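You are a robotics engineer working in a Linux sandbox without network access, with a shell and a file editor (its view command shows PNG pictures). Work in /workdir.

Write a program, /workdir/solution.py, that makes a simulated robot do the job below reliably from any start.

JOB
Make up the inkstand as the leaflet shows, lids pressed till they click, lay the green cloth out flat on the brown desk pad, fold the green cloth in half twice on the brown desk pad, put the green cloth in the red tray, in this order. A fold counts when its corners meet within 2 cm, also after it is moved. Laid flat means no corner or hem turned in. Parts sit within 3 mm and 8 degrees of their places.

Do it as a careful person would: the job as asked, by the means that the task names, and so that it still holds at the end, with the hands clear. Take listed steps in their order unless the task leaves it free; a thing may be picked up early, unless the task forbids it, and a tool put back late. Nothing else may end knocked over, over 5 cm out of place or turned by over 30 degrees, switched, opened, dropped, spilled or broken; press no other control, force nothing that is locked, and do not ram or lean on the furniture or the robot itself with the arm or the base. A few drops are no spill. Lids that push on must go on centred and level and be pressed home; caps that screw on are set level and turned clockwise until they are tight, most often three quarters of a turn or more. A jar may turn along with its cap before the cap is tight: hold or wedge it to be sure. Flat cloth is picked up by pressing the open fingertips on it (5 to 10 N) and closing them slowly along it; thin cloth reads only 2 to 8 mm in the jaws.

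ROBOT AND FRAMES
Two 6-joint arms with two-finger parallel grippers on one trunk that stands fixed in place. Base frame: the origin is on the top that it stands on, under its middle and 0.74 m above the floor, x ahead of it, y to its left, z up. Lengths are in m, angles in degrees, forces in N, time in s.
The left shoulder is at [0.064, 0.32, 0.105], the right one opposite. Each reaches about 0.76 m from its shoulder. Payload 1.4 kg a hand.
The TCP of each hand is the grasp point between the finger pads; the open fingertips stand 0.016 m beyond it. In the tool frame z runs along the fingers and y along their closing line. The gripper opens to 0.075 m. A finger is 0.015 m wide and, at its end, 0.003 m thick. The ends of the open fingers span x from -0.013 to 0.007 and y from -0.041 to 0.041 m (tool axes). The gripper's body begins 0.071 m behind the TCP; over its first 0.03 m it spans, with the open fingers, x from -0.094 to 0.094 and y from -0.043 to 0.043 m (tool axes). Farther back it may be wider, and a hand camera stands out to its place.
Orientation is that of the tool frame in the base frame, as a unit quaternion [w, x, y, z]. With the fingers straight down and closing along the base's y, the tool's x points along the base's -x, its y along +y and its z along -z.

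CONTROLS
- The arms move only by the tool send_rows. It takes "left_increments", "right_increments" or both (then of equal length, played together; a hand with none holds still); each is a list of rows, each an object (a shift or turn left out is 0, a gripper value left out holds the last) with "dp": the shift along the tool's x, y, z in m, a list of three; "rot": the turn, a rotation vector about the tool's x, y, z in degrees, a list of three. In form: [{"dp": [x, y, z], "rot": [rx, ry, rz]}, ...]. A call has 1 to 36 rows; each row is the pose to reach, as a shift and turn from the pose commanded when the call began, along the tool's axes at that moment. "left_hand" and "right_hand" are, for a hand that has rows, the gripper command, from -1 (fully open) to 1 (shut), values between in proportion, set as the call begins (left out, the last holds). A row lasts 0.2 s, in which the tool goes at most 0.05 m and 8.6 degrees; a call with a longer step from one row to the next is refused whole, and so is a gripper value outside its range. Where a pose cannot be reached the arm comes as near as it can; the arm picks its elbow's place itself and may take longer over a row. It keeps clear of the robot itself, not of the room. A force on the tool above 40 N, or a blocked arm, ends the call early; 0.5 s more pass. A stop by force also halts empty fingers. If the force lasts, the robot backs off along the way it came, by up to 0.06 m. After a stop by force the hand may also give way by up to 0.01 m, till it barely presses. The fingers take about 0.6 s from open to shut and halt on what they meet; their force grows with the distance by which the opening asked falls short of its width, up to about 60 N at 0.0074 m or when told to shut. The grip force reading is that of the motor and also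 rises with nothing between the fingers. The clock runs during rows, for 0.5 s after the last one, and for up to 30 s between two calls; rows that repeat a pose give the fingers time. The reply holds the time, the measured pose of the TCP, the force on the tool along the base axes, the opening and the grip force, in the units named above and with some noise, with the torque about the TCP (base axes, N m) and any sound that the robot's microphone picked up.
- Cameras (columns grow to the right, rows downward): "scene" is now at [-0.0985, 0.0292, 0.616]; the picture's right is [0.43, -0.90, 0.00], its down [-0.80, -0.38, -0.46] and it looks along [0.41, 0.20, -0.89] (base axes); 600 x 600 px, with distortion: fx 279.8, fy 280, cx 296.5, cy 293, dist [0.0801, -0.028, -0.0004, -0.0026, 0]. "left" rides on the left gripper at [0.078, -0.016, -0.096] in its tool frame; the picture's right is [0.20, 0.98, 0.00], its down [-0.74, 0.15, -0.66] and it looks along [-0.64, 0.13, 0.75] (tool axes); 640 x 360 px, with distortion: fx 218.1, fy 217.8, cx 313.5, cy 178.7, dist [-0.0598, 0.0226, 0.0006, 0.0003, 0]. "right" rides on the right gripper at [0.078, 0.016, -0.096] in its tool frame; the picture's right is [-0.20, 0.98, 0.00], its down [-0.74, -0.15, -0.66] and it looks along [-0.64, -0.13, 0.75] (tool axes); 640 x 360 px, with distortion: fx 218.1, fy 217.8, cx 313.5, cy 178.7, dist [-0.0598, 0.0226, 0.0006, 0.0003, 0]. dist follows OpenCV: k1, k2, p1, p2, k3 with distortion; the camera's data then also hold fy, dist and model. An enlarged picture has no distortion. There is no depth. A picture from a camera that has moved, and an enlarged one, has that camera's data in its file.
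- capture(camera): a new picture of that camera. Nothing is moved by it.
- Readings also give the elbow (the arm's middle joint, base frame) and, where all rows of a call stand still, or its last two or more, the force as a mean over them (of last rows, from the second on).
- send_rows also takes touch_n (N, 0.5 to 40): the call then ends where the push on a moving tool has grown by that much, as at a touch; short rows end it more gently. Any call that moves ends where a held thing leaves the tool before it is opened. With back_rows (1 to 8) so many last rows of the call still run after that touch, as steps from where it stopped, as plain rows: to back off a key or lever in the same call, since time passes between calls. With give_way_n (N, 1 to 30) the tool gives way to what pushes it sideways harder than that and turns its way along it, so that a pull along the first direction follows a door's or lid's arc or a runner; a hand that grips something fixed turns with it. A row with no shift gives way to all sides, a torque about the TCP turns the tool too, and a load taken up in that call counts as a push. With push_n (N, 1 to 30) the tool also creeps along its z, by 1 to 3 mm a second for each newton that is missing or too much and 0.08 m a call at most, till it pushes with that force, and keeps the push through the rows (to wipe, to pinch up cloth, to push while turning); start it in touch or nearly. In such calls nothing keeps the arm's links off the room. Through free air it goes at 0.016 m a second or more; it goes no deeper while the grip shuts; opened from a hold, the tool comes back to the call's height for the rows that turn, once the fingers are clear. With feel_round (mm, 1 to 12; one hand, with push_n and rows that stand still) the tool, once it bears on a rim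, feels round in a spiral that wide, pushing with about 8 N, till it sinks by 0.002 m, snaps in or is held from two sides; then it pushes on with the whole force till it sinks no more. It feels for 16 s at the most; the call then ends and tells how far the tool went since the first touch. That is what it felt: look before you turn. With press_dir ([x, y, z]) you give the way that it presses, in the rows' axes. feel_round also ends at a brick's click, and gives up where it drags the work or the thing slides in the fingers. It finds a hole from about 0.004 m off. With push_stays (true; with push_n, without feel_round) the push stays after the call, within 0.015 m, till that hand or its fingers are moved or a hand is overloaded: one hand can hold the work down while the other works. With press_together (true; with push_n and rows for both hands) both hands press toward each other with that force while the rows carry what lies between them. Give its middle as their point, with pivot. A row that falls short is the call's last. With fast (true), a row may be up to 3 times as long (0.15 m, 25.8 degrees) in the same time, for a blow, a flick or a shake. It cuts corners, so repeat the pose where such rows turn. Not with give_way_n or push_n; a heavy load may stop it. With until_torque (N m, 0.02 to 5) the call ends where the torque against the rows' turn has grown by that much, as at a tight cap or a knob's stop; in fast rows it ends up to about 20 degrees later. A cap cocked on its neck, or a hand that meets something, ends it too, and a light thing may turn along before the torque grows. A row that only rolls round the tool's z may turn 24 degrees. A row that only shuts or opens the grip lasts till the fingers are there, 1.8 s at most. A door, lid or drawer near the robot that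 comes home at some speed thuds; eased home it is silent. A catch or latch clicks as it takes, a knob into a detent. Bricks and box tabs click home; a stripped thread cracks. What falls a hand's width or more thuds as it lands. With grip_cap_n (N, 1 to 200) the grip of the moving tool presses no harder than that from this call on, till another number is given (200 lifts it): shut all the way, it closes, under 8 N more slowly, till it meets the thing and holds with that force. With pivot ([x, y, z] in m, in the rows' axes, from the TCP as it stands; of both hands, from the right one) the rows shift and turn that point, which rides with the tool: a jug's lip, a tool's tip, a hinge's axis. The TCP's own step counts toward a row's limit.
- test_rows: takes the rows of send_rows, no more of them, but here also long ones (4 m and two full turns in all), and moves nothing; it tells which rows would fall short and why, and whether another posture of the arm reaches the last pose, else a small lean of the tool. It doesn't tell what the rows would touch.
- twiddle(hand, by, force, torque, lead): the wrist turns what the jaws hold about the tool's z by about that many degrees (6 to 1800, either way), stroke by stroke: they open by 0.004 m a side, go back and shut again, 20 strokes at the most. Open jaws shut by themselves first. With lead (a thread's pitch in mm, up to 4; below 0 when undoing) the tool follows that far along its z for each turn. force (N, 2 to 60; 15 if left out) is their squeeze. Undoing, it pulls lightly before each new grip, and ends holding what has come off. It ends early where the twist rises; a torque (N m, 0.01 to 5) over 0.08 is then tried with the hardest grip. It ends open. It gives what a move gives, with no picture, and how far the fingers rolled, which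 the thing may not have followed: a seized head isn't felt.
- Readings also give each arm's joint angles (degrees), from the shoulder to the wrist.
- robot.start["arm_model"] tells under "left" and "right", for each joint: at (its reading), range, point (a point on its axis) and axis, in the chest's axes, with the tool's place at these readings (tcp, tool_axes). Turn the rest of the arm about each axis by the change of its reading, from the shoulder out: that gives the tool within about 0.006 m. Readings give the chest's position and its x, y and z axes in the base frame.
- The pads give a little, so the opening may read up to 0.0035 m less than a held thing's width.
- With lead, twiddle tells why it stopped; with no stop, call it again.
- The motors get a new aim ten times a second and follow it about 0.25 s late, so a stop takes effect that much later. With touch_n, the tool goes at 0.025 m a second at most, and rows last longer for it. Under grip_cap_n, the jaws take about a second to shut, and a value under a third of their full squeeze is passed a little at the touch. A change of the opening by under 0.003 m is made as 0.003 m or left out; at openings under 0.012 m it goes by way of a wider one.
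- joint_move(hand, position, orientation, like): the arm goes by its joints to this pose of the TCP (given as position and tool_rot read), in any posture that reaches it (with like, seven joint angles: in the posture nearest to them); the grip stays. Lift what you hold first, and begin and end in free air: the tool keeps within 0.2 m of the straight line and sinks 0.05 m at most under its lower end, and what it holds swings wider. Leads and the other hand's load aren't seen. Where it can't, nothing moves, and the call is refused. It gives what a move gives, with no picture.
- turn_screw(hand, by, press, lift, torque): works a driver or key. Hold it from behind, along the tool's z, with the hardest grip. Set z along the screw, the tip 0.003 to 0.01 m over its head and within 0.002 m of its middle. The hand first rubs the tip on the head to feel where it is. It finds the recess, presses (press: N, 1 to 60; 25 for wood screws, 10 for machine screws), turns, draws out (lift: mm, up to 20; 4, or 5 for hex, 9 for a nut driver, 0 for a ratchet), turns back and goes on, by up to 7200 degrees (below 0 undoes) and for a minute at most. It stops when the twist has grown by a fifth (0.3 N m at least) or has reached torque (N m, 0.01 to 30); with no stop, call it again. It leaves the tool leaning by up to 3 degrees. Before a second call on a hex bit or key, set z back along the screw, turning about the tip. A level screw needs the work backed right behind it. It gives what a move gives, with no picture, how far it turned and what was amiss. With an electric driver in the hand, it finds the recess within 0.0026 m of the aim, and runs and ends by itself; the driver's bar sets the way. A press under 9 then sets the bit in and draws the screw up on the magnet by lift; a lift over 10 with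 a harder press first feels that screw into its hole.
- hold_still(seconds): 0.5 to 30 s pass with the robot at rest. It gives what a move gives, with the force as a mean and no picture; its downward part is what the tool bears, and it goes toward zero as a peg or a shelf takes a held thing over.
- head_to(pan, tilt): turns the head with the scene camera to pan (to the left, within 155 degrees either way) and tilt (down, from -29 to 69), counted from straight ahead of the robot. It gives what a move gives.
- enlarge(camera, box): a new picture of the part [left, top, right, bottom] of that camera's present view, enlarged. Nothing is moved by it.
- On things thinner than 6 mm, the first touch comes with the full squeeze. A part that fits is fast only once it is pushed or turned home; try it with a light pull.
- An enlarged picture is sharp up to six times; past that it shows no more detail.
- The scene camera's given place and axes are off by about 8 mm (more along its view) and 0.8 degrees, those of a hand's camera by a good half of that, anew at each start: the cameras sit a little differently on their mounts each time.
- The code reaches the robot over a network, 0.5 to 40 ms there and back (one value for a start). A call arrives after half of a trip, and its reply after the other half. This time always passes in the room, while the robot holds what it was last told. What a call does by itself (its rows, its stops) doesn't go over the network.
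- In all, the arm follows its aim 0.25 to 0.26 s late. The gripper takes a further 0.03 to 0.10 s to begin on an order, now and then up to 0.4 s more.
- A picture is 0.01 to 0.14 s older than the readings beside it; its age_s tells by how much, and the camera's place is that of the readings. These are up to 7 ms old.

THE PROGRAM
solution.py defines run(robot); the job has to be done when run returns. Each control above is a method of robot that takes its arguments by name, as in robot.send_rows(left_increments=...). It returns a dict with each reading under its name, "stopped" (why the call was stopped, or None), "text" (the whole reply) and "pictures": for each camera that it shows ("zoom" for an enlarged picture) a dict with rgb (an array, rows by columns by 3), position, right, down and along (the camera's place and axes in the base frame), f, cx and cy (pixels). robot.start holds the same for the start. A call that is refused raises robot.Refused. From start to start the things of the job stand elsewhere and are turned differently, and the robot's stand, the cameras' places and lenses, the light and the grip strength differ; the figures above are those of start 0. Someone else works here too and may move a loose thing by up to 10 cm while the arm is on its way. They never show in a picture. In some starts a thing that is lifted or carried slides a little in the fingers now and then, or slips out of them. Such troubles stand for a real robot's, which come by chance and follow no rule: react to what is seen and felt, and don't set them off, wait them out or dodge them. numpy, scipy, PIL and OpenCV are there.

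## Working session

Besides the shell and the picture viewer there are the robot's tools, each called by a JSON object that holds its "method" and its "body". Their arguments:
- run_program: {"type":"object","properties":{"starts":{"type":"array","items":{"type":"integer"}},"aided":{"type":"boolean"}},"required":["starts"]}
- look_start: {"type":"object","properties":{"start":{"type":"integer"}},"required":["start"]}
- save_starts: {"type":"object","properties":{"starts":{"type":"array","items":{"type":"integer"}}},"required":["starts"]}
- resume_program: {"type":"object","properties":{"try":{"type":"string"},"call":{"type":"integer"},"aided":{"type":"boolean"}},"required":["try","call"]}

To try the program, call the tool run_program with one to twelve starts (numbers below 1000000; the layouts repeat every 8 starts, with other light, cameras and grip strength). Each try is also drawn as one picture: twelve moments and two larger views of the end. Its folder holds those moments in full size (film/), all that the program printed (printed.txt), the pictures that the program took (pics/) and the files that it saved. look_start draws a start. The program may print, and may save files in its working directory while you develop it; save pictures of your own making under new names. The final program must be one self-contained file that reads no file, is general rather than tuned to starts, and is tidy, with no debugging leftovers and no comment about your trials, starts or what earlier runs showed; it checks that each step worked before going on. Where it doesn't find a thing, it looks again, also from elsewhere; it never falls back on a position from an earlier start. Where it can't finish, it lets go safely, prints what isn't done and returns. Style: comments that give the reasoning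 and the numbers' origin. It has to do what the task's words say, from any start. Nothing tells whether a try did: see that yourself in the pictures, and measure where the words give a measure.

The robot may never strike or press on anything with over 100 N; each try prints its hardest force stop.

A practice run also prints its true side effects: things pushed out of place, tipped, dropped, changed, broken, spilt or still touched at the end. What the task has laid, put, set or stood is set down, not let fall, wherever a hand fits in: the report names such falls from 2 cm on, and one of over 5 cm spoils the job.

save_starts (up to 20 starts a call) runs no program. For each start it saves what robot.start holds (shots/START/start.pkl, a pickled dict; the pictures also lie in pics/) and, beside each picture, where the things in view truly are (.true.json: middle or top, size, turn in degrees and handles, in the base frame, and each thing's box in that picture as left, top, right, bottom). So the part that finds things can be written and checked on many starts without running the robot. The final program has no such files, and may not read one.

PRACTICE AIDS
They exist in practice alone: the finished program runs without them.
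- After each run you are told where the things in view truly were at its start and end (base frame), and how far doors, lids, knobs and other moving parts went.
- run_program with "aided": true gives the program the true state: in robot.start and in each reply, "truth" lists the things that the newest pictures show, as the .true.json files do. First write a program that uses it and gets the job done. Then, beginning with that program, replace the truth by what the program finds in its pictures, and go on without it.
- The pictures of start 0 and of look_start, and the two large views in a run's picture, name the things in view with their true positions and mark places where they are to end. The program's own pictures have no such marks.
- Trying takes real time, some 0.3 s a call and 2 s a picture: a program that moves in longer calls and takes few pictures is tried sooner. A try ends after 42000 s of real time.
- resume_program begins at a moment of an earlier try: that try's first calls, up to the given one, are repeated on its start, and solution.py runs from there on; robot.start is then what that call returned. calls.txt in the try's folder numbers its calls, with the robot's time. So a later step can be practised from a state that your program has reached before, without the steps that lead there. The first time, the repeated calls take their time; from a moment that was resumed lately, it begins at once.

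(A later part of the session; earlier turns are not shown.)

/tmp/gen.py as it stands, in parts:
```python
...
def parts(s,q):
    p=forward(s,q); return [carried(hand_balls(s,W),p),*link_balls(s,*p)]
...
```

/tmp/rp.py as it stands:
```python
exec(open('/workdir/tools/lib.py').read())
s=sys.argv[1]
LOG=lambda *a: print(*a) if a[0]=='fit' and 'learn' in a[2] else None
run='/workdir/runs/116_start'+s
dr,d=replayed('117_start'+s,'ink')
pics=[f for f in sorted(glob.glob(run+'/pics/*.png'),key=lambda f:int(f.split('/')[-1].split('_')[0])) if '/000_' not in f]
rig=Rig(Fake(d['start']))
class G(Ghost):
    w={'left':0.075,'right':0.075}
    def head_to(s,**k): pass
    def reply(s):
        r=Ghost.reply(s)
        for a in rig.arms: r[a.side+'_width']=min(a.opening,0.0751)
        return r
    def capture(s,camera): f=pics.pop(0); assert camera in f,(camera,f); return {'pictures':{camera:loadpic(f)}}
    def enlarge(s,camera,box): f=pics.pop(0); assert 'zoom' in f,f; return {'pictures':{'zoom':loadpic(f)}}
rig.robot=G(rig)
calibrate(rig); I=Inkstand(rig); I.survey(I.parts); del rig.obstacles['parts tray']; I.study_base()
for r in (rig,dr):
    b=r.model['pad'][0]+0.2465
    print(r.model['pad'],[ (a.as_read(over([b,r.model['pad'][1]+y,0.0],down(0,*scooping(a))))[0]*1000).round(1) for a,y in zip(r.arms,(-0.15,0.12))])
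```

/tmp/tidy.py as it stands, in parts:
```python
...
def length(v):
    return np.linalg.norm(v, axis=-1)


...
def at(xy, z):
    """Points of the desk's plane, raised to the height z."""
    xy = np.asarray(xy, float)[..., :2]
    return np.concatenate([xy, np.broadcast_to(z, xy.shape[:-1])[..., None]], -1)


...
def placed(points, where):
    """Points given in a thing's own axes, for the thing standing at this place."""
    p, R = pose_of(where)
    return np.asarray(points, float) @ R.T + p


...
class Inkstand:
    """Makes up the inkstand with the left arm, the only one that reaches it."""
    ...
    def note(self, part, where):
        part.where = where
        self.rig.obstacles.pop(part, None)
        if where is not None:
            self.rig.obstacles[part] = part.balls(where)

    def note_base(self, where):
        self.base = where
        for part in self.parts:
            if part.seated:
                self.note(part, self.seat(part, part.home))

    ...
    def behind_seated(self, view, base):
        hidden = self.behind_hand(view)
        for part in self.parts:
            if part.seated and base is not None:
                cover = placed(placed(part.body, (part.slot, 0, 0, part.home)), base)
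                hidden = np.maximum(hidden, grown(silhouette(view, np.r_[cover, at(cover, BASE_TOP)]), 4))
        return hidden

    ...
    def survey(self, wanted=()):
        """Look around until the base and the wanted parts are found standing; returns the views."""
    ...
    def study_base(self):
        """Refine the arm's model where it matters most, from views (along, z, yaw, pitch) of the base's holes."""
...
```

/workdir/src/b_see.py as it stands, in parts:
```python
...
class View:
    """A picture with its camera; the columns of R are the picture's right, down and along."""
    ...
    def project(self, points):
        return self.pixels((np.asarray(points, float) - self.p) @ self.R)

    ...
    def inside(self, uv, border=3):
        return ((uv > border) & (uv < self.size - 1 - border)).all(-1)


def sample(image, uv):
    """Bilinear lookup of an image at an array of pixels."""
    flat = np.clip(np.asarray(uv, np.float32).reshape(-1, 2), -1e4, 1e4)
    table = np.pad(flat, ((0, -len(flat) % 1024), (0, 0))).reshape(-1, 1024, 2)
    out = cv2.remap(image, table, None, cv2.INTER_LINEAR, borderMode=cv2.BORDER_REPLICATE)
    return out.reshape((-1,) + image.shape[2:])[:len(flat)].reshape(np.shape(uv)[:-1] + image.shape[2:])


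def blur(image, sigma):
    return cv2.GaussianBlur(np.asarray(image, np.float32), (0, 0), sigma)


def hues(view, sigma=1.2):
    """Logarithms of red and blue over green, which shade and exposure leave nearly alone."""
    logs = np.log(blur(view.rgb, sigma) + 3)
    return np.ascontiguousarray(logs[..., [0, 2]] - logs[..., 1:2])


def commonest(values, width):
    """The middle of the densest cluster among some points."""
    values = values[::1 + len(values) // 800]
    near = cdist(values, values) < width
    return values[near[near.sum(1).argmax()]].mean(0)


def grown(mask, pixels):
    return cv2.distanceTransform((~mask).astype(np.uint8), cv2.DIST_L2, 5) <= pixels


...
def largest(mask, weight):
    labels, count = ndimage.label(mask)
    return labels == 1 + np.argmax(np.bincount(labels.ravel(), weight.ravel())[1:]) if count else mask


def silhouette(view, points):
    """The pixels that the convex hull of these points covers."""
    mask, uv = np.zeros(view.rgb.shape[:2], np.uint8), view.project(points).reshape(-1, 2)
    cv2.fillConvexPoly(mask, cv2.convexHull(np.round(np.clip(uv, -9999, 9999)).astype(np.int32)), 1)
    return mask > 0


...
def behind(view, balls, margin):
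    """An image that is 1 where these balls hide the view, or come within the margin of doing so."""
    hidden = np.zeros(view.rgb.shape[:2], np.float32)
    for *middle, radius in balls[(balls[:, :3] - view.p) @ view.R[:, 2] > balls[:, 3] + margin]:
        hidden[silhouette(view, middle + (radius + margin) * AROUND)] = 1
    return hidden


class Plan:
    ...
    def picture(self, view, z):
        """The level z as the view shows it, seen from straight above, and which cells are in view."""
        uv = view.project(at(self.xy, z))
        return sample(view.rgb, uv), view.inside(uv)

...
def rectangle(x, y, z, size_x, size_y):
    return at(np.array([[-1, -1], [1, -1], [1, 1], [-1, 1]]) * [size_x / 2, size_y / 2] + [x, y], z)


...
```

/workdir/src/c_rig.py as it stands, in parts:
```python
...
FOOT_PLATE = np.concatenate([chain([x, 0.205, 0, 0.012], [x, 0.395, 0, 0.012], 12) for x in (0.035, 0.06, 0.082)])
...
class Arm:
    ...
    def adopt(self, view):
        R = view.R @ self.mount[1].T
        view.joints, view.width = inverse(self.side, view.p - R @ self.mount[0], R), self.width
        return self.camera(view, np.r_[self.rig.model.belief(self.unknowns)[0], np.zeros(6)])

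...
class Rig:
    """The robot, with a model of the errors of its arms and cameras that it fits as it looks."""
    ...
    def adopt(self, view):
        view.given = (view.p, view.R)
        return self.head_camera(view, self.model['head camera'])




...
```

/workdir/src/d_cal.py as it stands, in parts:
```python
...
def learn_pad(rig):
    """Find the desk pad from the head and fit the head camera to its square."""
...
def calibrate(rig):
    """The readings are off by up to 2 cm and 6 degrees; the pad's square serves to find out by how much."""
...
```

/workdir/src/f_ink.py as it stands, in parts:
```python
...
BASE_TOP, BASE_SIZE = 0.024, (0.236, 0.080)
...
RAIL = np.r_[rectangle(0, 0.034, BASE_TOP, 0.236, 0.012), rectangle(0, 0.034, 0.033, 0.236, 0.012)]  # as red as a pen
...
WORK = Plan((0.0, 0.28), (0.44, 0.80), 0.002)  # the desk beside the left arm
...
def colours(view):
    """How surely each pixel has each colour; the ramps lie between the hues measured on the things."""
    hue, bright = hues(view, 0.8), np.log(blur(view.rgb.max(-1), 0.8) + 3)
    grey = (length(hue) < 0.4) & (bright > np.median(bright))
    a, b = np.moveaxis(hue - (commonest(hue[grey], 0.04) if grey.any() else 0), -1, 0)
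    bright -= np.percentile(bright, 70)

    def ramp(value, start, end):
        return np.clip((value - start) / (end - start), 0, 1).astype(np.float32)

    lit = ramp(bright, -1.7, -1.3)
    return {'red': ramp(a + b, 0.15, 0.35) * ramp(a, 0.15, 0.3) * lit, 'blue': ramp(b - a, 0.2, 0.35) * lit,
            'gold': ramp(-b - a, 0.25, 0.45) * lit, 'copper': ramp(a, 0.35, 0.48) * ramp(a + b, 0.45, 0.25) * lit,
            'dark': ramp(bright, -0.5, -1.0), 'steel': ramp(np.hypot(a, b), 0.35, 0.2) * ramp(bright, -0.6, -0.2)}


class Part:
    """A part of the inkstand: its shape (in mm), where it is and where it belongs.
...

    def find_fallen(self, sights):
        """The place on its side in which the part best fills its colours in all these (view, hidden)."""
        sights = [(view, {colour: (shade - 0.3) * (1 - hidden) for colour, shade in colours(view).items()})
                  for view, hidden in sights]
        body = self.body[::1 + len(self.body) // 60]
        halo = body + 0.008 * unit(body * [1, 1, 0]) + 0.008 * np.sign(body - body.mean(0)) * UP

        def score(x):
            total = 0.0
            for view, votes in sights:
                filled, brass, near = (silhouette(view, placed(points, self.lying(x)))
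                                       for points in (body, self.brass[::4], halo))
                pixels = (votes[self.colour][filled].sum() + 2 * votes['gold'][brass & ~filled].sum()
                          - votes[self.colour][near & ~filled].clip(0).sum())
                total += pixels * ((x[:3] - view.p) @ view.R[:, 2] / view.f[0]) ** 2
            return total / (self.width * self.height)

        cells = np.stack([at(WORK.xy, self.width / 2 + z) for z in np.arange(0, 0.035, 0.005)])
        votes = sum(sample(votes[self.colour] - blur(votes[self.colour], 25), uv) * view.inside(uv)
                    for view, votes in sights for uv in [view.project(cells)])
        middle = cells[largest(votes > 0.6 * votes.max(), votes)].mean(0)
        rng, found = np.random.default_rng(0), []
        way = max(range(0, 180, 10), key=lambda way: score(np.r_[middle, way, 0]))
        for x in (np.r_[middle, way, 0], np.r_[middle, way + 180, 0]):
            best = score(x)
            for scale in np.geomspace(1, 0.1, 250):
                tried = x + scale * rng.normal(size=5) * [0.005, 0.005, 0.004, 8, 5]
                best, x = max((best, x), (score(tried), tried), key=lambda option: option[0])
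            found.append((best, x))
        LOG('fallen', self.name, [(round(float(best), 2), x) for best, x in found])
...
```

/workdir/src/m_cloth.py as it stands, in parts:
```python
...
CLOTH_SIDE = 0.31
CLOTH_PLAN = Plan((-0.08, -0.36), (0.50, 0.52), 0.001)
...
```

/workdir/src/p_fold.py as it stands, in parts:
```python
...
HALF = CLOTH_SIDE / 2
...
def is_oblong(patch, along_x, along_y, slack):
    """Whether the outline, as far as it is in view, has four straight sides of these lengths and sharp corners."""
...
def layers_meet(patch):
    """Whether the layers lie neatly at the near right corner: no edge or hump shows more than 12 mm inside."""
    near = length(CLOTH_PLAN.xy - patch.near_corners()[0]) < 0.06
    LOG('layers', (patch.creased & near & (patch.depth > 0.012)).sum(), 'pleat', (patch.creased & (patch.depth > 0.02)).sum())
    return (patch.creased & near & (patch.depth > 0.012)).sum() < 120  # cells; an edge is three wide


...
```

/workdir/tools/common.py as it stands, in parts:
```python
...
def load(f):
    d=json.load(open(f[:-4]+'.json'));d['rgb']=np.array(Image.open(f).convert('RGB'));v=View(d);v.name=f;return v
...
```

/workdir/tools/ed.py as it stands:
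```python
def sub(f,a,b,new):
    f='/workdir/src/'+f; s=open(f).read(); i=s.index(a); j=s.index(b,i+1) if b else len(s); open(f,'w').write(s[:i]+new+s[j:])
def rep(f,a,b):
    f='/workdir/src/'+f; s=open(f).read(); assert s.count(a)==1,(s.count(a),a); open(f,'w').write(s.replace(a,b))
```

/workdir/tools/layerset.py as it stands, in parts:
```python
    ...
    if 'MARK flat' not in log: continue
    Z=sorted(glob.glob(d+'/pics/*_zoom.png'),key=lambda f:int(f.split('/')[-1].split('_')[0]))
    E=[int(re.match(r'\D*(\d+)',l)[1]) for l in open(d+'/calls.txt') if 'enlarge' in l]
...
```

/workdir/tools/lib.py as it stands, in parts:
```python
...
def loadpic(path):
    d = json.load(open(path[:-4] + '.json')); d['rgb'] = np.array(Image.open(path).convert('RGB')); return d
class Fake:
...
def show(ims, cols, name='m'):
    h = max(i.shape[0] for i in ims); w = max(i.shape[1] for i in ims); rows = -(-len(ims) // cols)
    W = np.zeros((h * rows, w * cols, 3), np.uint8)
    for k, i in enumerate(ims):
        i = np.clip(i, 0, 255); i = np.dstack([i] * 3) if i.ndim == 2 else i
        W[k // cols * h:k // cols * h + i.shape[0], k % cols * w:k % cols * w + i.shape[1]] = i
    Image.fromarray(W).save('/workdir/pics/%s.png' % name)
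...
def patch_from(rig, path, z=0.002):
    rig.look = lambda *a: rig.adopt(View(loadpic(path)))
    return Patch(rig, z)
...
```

View /workdir/pics/m.png

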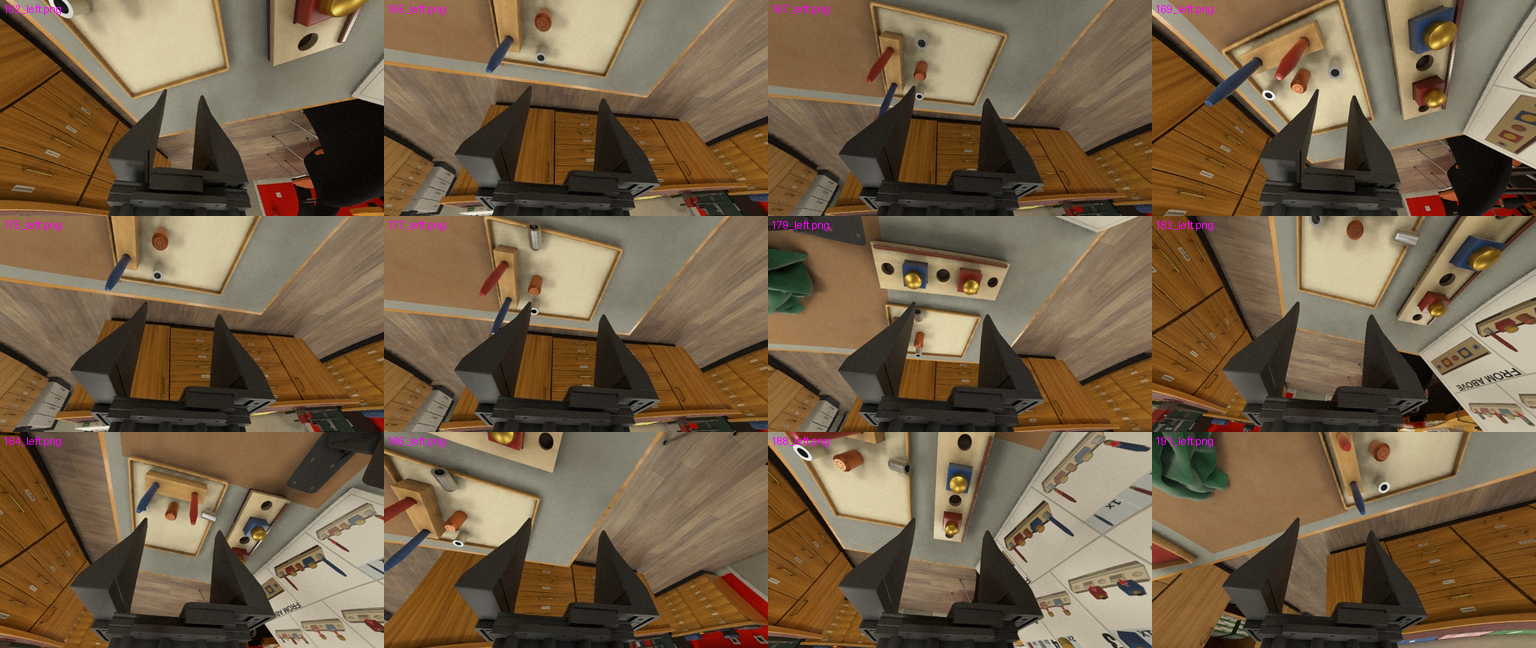

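View /workdir/pics/m2.png

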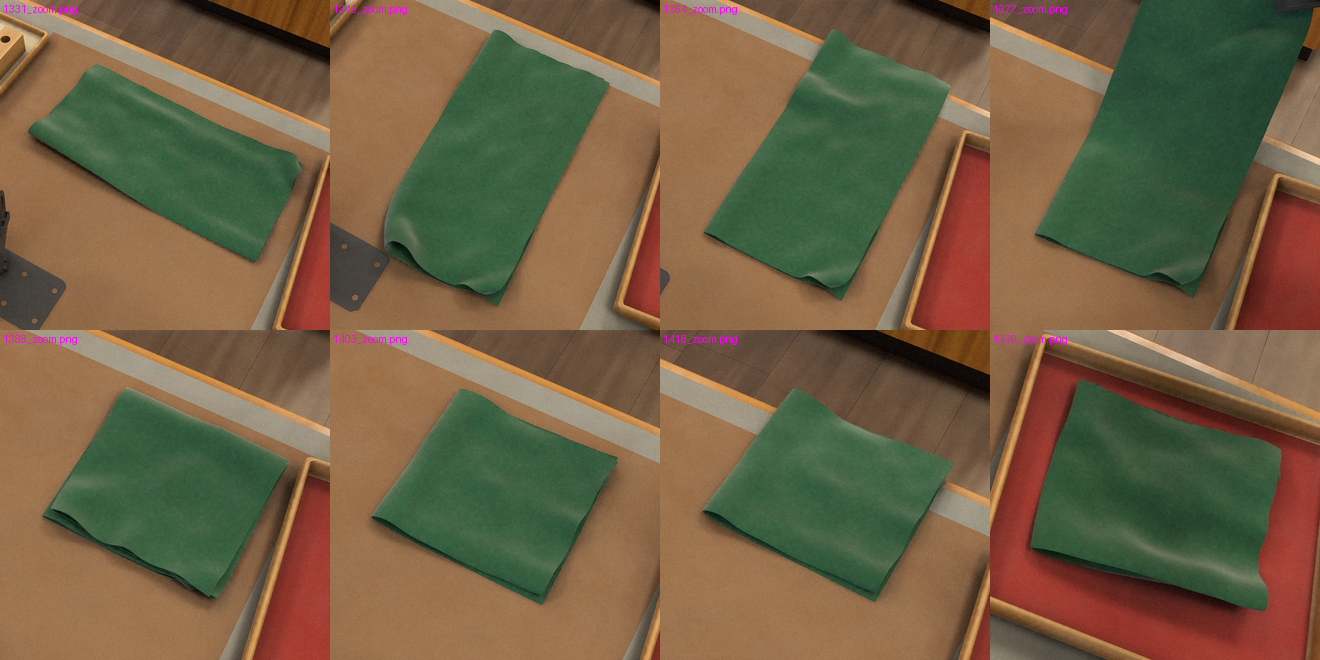

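```bash
cd /workdir && sed -n '1,/^rig.robot=G/p' /tmp/rp.py | sed "s/^dr,d=replayed.*/dr,d=replayed('117_start206','ink')/; s/^LOG=.*/LOG=lambda *a:None/" > /tmp/rp0.py && cat /tmp/rp0.py > /tmp/mk2.py && cat >> /tmp/mk2.py <<'EOF'
calibrate(rig); I=Inkstand(rig); I.survey(I.parts); del rig.obstacles['parts tray']; I.study_base()
for p in I.parts[:4]: p.seated=True
I.note_base(I.base); rig.left.width=0.075
print([(p.name,p.where[:2]) for p in I.parts[4:6]])
vs=[rig.left.adopt(View(loadpic(run+'/pics/%d_left.png'%k))) for k in (175,177,179,182,184,186,188,191,193)]
lost=min(I.parts[4:6],key=lambda p:p.where[0]); I.note(lost,None); hs=[]
for v in vs:
    h=np.maximum(I.behind_seated(v,I.base),silhouette(v,placed(RAIL,I.base)))
    for p in I.parts:
        if p.where is not None and not p.seated: h=np.maximum(h,grown(silhouette(v,placed(p.body,p.where)),4))
    hs.append(h>0); v.rgb=v.rgb.astype(np.uint8)
out=[o for o in pickle.load(open('/tmp/fallen.pkl','rb')) if o[0]!='205']
out.append(('205','steel socket',[v.__dict__ for v in vs],hs,[([0.225,0.505,0.02],80)])); pickle.dump(out,open('/tmp/fallen.pkl','wb'))
for o in out: print(o[0],o[1],o[4])
EOF
python3 /tmp/mk2.py 205; grep -n "^def hues" -A8 src/b_see.py
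cat > /tmp/fs.py <<'EOF'
exec(open('/workdir/tools/lib.py').read())
ims=[]
for run,name,vs,hs,tr in pickle.load(open('/tmp/fallen.pkl','rb')):
    if 'socket' not in name: continue
    maps=[]
    for vd,h in zip(vs,hs):
        v=View.__new__(View); v.__dict__=vd; v.rgb=v.rgb.astype(np.float32)
        hue, bright = hues(v, 0.8), np.log(blur(v.rgb.max(-1), 0.8) + 3)
        grey = (length(hue) < 0.4) & (bright > np.median(bright))
        neutral=length(hue - commonest(hue[grey], 0.04))<0.13
        h=np.maximum(h,behind(v,FOOT_PLATE,0.015))
        g=np.clip((ndimage.gaussian_gradient_magnitude(bright,0.7)-0.04)/0.05,0,1)*~grown(~neutral,1)*(1-h)*(bright>np.percentile(bright,70)-1.0)
        uv=v.project(at(WORK.xy,0.02)); seen=v.inside(uv)*(1-sample(h.astype(np.float32),uv))
        maps.append((blur(sample(g.astype(np.float32),uv)*seen,3),seen))
        if len(maps) in (2,4): ims.append(cv2.resize(v.rgb*0.6+g[...,None]*[0,255,0],(464,261)))
    m=sum(a for a,b in maps)/(sum(b for a,b in maps)+1.5); ims.append(cv2.resize(m/m.max()*255,(308,261)))
    cs=[]
    for k in range(3):
        s=WORK.xy[np.unravel_index(m.argmax(),m.shape)]; cs.append((s.round(3).tolist(),round(float(m.max()),2))); m[length(WORK.xy-s)<0.03]=0
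    print(run,tr,cs)
show(ims,3)
EOF
python3 /tmp/fs.py
```

```text
[('steel socket', array([0.2672, 0.6165])), ('steel socket', array([0.2403, 0.5036]))]
86 steel socket [([0.109, 0.756, 0.029], 0), ([0.174, 0.599, 0.01], 91)]
86 red pen [([0.348, 0.46, 0.066], 5), ([0.249, 0.569, 0.017], 83)]
87 gold lid [([0.388, 0.23, 0.01], 180), ([0.264, 0.55, 0.015], 0)]
87 red pen [([0.336, 0.45, 0.066], 0), ([0.345, 0.576, 0.011], 90)]
87 blue pen [([0.336, 0.45, 0.066], 0), ([0.348, 0.176, 0.006], 90)]
88 steel socket [([0.105, 0.636, 0.029], 0), ([0.202, 0.465, 0.01], 91)]
89 gold lid [([0.116, 0.606, 0.056], 0), ([0.373, 0.207, 0.01], 180)]
89 steel socket [([0.119, 0.657, 0.029], 0), ([0.257, 0.521, 0.015], 91)]
90 steel socket [([0.107, 0.647, 0.029], 0), ([0.144, 0.481, 0.041], 0)]
91 gold lid [([0.349, 0.581, 0.015], 0), ([0.355, 0.168, 0.01], 180)]
91 red pen [([0.344, 0.481, 0.066], 0), ([0.15, 0.562, 0.006], 90)]
205 steel socket [([0.225, 0.505, 0.02], 80)]
59:def hues(view, sigma=1.2):
60-    """Logarithms of red and blue over green, which shade and exposure leave nearly alone."""
61-    logs = np.log(blur(view.rgb, sigma) + 3)
62-    return np.ascontiguousarray(logs[..., [0, 2]] - logs[..., 1:2])
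63-
64-
65-def commonest(values, width):
66-    """The middle of the densest cluster among some points."""
67-    values = values[::1 + len(values) // 800]
86 [([0.109, 0.756, 0.029], 0), ([0.174, 0.599, 0.01], 91)] [([0.156, 0.598], 0.22), ([0.138, 0.7], 0.16), ([0.186, 0.602], 0.16)]
88 [([0.105, 0.636, 0.029], 0), ([0.202, 0.465, 0.01], 91)] [([0.202, 0.472], 0.29), ([0.0, 0.686], 0.27), ([0.12, 0.664], 0.21)]
89 [([0.119, 0.657, 0.029], 0), ([0.257, 0.521, 0.015], 91)] [([0.112, 0.676], 0.21), ([0.238, 0.522], 0.2), ([0.144, 0.678], 0.19)]
90 [([0.107, 0.647, 0.029], 0), ([0.144, 0.481, 0.041], 0)] [([0.102, 0.678], 0.17), ([0.142, 0.678], 0.17), ([0.148, 0.648], 0.15)]
205 [([0.225, 0.505, 0.02], 80)] [([0.0, 0.606], 0.38), ([0.0, 0.636], 0.32), ([0.106, 0.66], 0.26)]
```

View /workdir/pics/m.png

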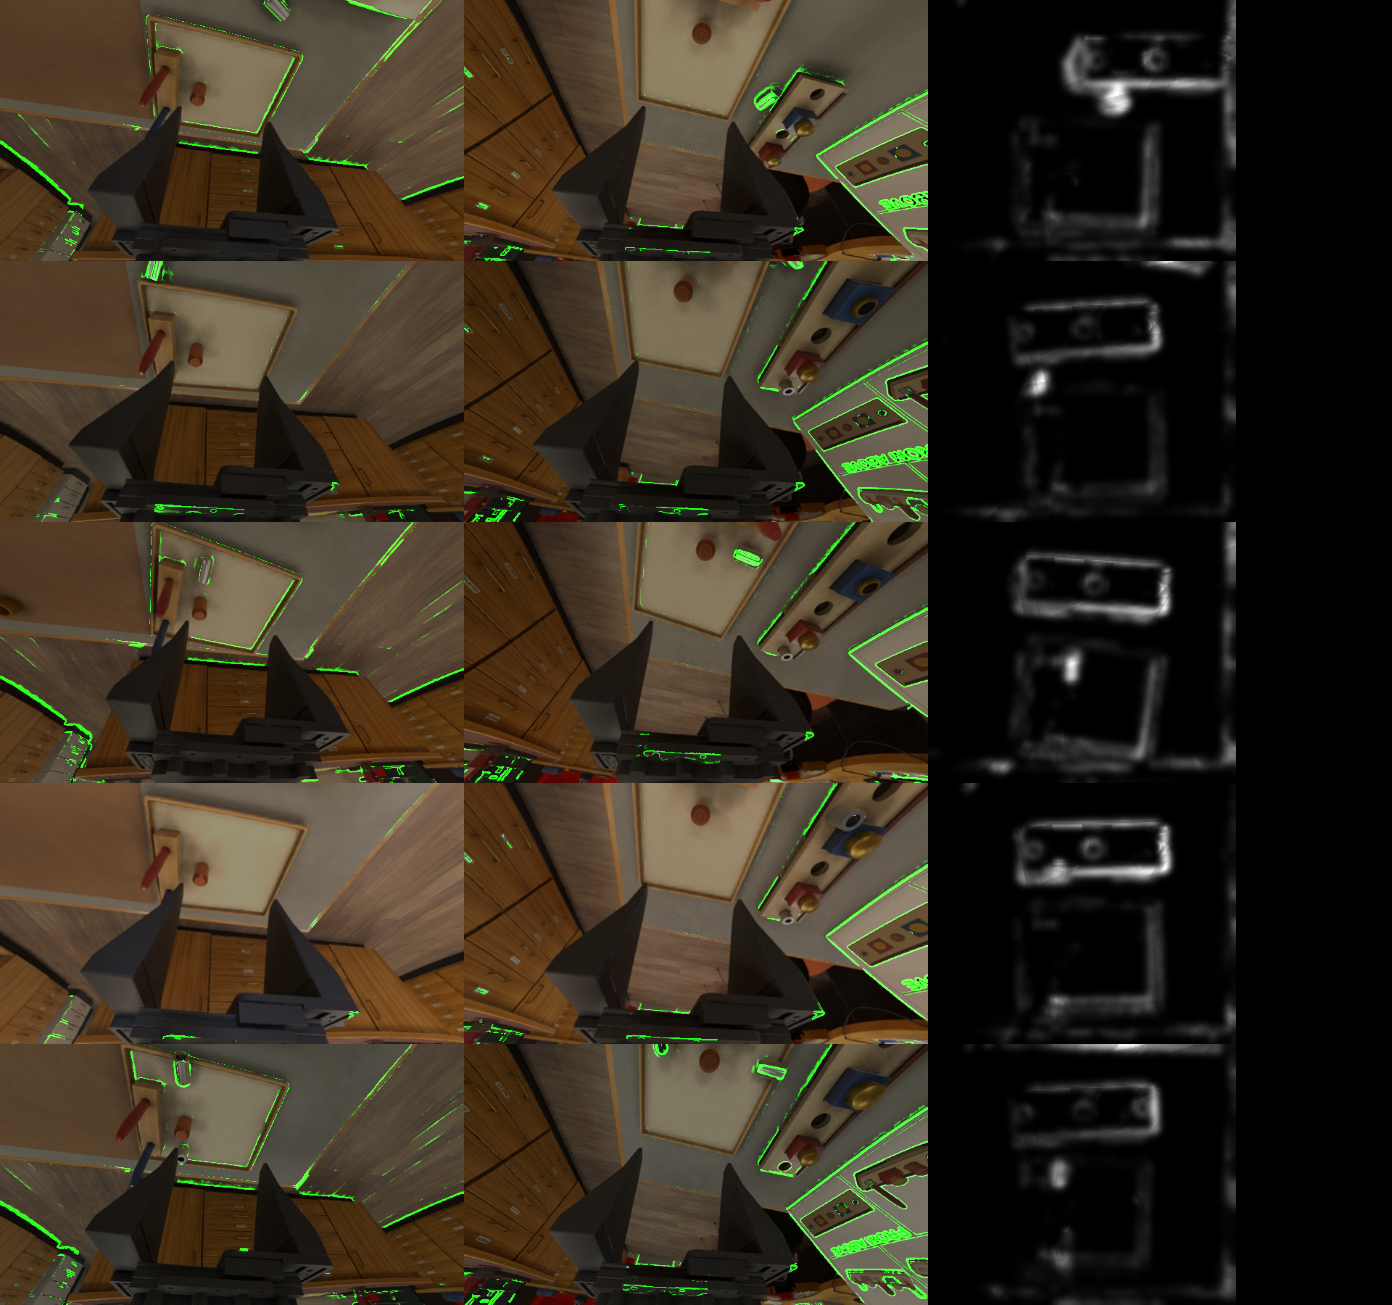

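```bash
cd /workdir && cp -r src src_116 && cat > /tmp/e.py <<'EOF'
exec(open('/workdir/tools/ed.py').read())
rep('f_ink.py','''    lit = ramp(bright, -1.7, -1.3)
''','''    lit = ramp(bright, -1.7, -1.3)
    # On its side a steel part is as grey as the desk, but striped by what it mirrors.
    stripes = ramp(ndimage.gaussian_gradient_magnitude(bright, 0.7), 0.04, 0.09) * ~grown(np.hypot(a, b) > 0.15, 1)
''')
rep('f_ink.py','''ramp(bright, -0.6, -0.2)}
''','''ramp(bright, -0.6, -0.2),
            'striped': blur(stripes * (bright > -1), 5)}
''')
sub('f_ink.py','    def find_fallen(self, sights):','        body = self.body[::1 + len','''    def find_fallen(self, sights):
        """Where the part's colour shows in all these (view, hidden); a pen or well is then laid on its side to fill it."""
        sights = [(view, {colour: (shade - 0.3) * (1 - hidden) for colour, shade in colours(view).items()}, hidden)
                  for view, hidden in sights]
        cells, total = np.stack([at(WORK.xy[20:], self.width / 2 + z) for z in np.arange(0, 0.035, 0.005)]), 0.0
        for view, votes, hidden in sights:
            uv, shade = view.project(cells), votes['striped' if self.kind == 'socket' else self.colour] - 0.3 * hidden
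            total += sample(shade - blur(shade, 25), uv) * view.inside(uv)
        middle = cells[largest(total > 0.6 * total.max(), total)].mean(0); LOG('middle', middle, total.max())
        if self.beneath:
            return np.r_[middle[:2], 0, middle[2] - self.width / 2, 0, 0]
''')
rep('f_ink.py','            for view, votes in sights:\n','            for view, votes, _ in sights:\n')
sub('f_ink.py','        cells = np.stack([at(WORK.xy, self.width','        rng, found = np.random','')
EOF
python3 /tmp/e.py; grep -n "^def largest" -A6 src/b_see.py; cat > /tmp/fs.py <<'EOF'
exec(open('/workdir/tools/lib.py').read())
LOG=lambda *a: print('   ',*a) if a[0]=='middle' else None
B={'86':None}
for run,name,vs,hs,tr in pickle.load(open('/tmp/fallen.pkl','rb')):
    if 'lid' in name or name=='blue pen': continue
    if run=='205': base=np.array([0.112,0.539,93,0,0,0])
    else: base=pickle.load(open(sorted(glob.glob('/workdir/runs/113_start%s/mark_ink*.pkl'%run))[-1],'rb'))['extra']['ink'][1]
    S=[]
    for vd,h in zip(vs,hs):
        v=View.__new__(View); v.__dict__=vd; v.rgb=v.rgb.astype(np.float32); h=h.astype(np.float32)
        if 'socket' in name:
            h=np.maximum(h,behind(v,FOOT_PLATE,0.015)); h=np.maximum(h,silhouette(v,placed(np.r_[rectangle(0,0,0,0.256,0.1),rectangle(0,0,BASE_TOP,0.246,0.09)],base))).astype(np.float32)
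        S.append((v,h))
    p=Part(*name.split()[::-1],0); w=p.find_fallen(S); print(run,name,tr[-1],placed([0,0,p.height/2],w),w[4:])
EOF
python3 /tmp/fs.py
```

```text
81:def largest(mask, weight):
82-    labels, count = ndimage.label(mask)
83-    return labels == 1 + np.argmax(np.bincount(labels.ravel(), weight.ravel())[1:]) if count else mask
84-
85-
86-def silhouette(view, points):
87-    """The pixels that the convex hull of these points covers."""
    middle [0.1719 0.6021 0.0175] 1.5519899
86 steel socket ([0.174, 0.599, 0.01], 91) [0.1719 0.6021 0.0245] [0. 0.]
    middle [0.2306 0.5746 0.0196] 6.4273176
86 red pen ([0.249, 0.569, 0.017], 83) [0.2418 0.5705 0.0168] [-29.5066 -74.7786]
    middle [0.3467 0.5842 0.0139] 8.098013
87 red pen ([0.345, 0.576, 0.011], 90) [0.352  0.5723 0.0096] [-80.4905 -25.4224]
    middle [0.2077 0.4693 0.0193] 1.5739846
88 steel socket ([0.202, 0.465, 0.01], 91) [0.2077 0.4693 0.0263] [0. 0.]
    middle [0.243  0.521  0.0212] 1.491678
89 steel socket ([0.257, 0.521, 0.015], 91) [0.243  0.521  0.0282] [0. 0.]
    middle [0.3028 0.6628 0.0181] 0.6150512
90 steel socket ([0.144, 0.481, 0.041], 0) [0.3028 0.6628 0.0251] [0. 0.]
    middle [0.1538 0.5693 0.0152] 3.6222382
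91 red pen ([0.15, 0.562, 0.006], 90) [0.1596 0.5639 0.009 ] [-74.9698 -43.1236]
    middle [0.2189 0.4998 0.0221] 1.6439995
205 steel socket ([0.225, 0.505, 0.02], 80) [0.2189 0.4998 0.0291] [0. 0.]
```

```bash
cd /workdir && cat > /tmp/ly.py <<'EOF'
exec(open('/workdir/tools/lib.py').read())
st=pickle.load(open('/workdir/runs/117_start202/mark_ink.pkl','rb'))
num=lambda f:int(f.split('/')[-1].split('_')[0]); ims=[]; out=[]
last=[None]; 
def LOG(*a): last[0]=a
for run in sorted(glob.glob('/workdir/runs/116_*')):
    if run[-3:] in('202','205','206'): continue
    rig=Rig(Fake(st['start'])); q=[run+'/pics/003_scene.png',run+'/pics/004_zoom.png']
    for a, s in zip((rig.left, rig.right), st['arms']): a.aim=a.read=s[0]
    rig.look=lambda *a: rig.adopt(View(loadpic(q.pop(0)))); learn_pad(rig); patch_from(rig,run+'/pics/010_scene.png')
    zs=[f for f in sorted(glob.glob(run+'/pics/*_zoom.png'),key=num) if num(f)>330 and Image.open(f).size==(600,600)]; prev=None
    for f in zs:
        d=json.load(open(f[:-4]+'.json'))
        try: P=patch_from(rig,f)
        except Exception: continue
        A=P.area/CLOTH_SIDE**2; ex=np.ptp(P.rim,axis=0); k='half' if 0.42<A<0.6 and ex[0]<0.21 and ex[1]>0.28 else 'turned' if 0.42<A<0.6 and ex[1]<0.22 and ex[0]>0.27 else 'quarter' if 0.2<A<0.33 and ex.max()<0.22 else None
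        if k and k!=prev:
            layers_meet(P); l=last[0]; is_oblong(P,*{'half':(HALF,CLOTH_SIDE),'turned':(CLOTH_SIDE,HALF),'quarter':(HALF,HALF)}[k],0.015)
            print(run[-3:],num(f),k,*l,*last[0][:5]); out.append((run[-3:],num(f),k,P.rim,P.creased,P.depth.astype(np.float32),CLOTH_PLAN.picture(P.view,0.002)[0].astype(np.uint8)))
        prev=k
pickle.dump(out,open('/tmp/ly.pkl','wb'))
EOF
time python3 /tmp/ly.py
```

```text
200 422 half layers 139 pleat 2472 oblong off [-6. 21. 41. 17.] blunt [ 1.  4.  1. 14.] ragged 30
200 444 turned layers 0 pleat 3 oblong off [-1.  4.  3.  7.] blunt [6. 1. 2. 1.] ragged 3
200 485 quarter layers 0 pleat 329 oblong off [-0.  8.  4.  6.] blunt [2. 3. 3. 2.] ragged 2
201 450 half layers 4 pleat 207 oblong off [6. 2. 4. 2.] blunt [11.  4.  4.  2.] ragged 10
201 466 turned layers 0 pleat 1 oblong off [-1. 10.  4.  5.] blunt [5. 3. 4. 2.] ragged 8
201 507 quarter layers 0 pleat 85 oblong off [3. 9. 6. 5.] blunt [2. 4. 2. 2.] ragged 2
203 665 half layers 0 pleat 0 oblong off [ 8. -1.  8.  3.] blunt [4. 8. 4. 2.] ragged 7
203 681 turned layers 0 pleat 0 oblong off [ 0. 12.  0.  3.] blunt [11.  6.  3.  2.] ragged 5
203 722 quarter layers 54 pleat 91 oblong off [6. 4. 4. 4.] blunt [5. 5. 1. 3.] ragged 4
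204 1331 half layers 27 pleat 473 oblong off [13.  7. -1. -9.] blunt [2. 8. 2. 1.] ragged 8
204 1347 turned layers 45 pleat 164 oblong off [-3. -2.  4. 10.] blunt [26.  1.  2.  1.] ragged 8
204 1388 quarter layers 0 pleat 18 oblong off [4. 4. 3. 5.] blunt [3. 4. 2. 2.] ragged 2
207 340 turned layers 709 pleat 5058 oblong off [-22.  41.  74. -69.] blunt [11.  9.  6.  3.] ragged 15
207 567 half layers 69 pleat 115 oblong off [ 9. -6.  8.  8.] blunt [7. 2. 6. 0.] ragged 6
207 583 turned layers 0 pleat 0 oblong off [ 3. 12. -2.  6.] blunt [9. 6. 0. 1.] ragged 5
207 624 quarter layers 162 pleat 64 oblong off [6. 9. 3. 4.] blunt [5. 7. 1. 2.] ragged 6
207 1014 half layers 19 pleat 8284 oblong off [-16.  -2.  77.  42.] blunt [3. 3. 1. 3.] ragged 29
207 1038 turned layers 50 pleat 8 oblong off [ 3. 10. -2.  9.] blunt [12.  6.  2.  1.] ragged 6
207 1079 quarter layers 116 pleat 1277 oblong off [ 2. 11.  3.  6.] blunt [10.  7.  3.  3.] ragged 7
207 1514 half layers 185 pleat 357 oblong off [ 9. -1.  6.  1.] blunt [2. 2. 7. 1.] ragged 6
207 1529 turned layers 309 pleat 14 oblong off [4. 7. 1. 7.] blunt [7. 8. 1. 1.] ragged 8
207 1776 half layers 0 pleat 0 oblong off [10.  4.  8.  3.] blunt [2. 3. 9. 1.] ragged 7
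207 1792 turned layers 20 pleat 4 oblong off [ 1. 10.  0.  7.] blunt [5. 6. 1. 2.] ragged 5
207 1833 quarter layers 0 pleat 34 oblong off [5. 7. 5. 7.] blunt [6. 6. 1. 3.] ragged 4
208 473 half layers 0 pleat 71 oblong off [ 8.  6.  4. -7.] blunt [ 2. 11.  2.  1.] ragged 8
208 488 turned layers 0 pleat 0 oblong off [-1.  2.  3.  8.] blunt [5. 2. 1. 3.] ragged 7
208 529 quarter layers 0 pleat 0 oblong off [2. 9. 4. 6.] blunt [2. 2. 2. 1.] ragged 1
209 485 half layers 916 pleat 3316 oblong off [-28.  20.  58.  24.] blunt [ 1. 18.  3. 12.] ragged 35
209 508 turned layers 0 pleat 1 oblong off [-1.  7.  1.  7.] blunt [9. 1. 5. 0.] ragged 7
209 549 quarter layers 0 pleat 3 oblong off [-1.  8.  4.  5.] blunt [3. 2. 2. 2.] ragged 1
210 581 half layers 512 pleat 1491 oblong off [ 4. 15. 25. 11.] blunt [ 2.  4.  9. 11.] ragged 35
210 606 turned layers 31 pleat 0 oblong off [ 0.  1.  1. 11.] blunt [9. 1. 2. 0.] ragged 5
210 647 quarter layers 0 pleat 1 oblong off [2. 2. 5. 6.] blunt [5. 4. 1. 2.] ragged 4
211 337 half layers 872 pleat 4737 oblong off [  4. -50.   5.  27.] blunt [40.  0.  5.  9.] ragged 7
211 484 half layers 1 pleat 5 oblong off [11.  0.  2.  5.] blunt [7. 6. 1. 3.] ragged 6
211 500 turned layers 0 pleat 0 oblong off [-1.  2.  3.  9.] blunt [16.  2.  3.  1.] ragged 3
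211 541 quarter layers 0 pleat 0 oblong off [ 6. 11.  4.  2.] blunt [7. 8. 2. 2.] ragged 6
real	2m9.685s
user	2m6.241s
sys	0m8.517s
```

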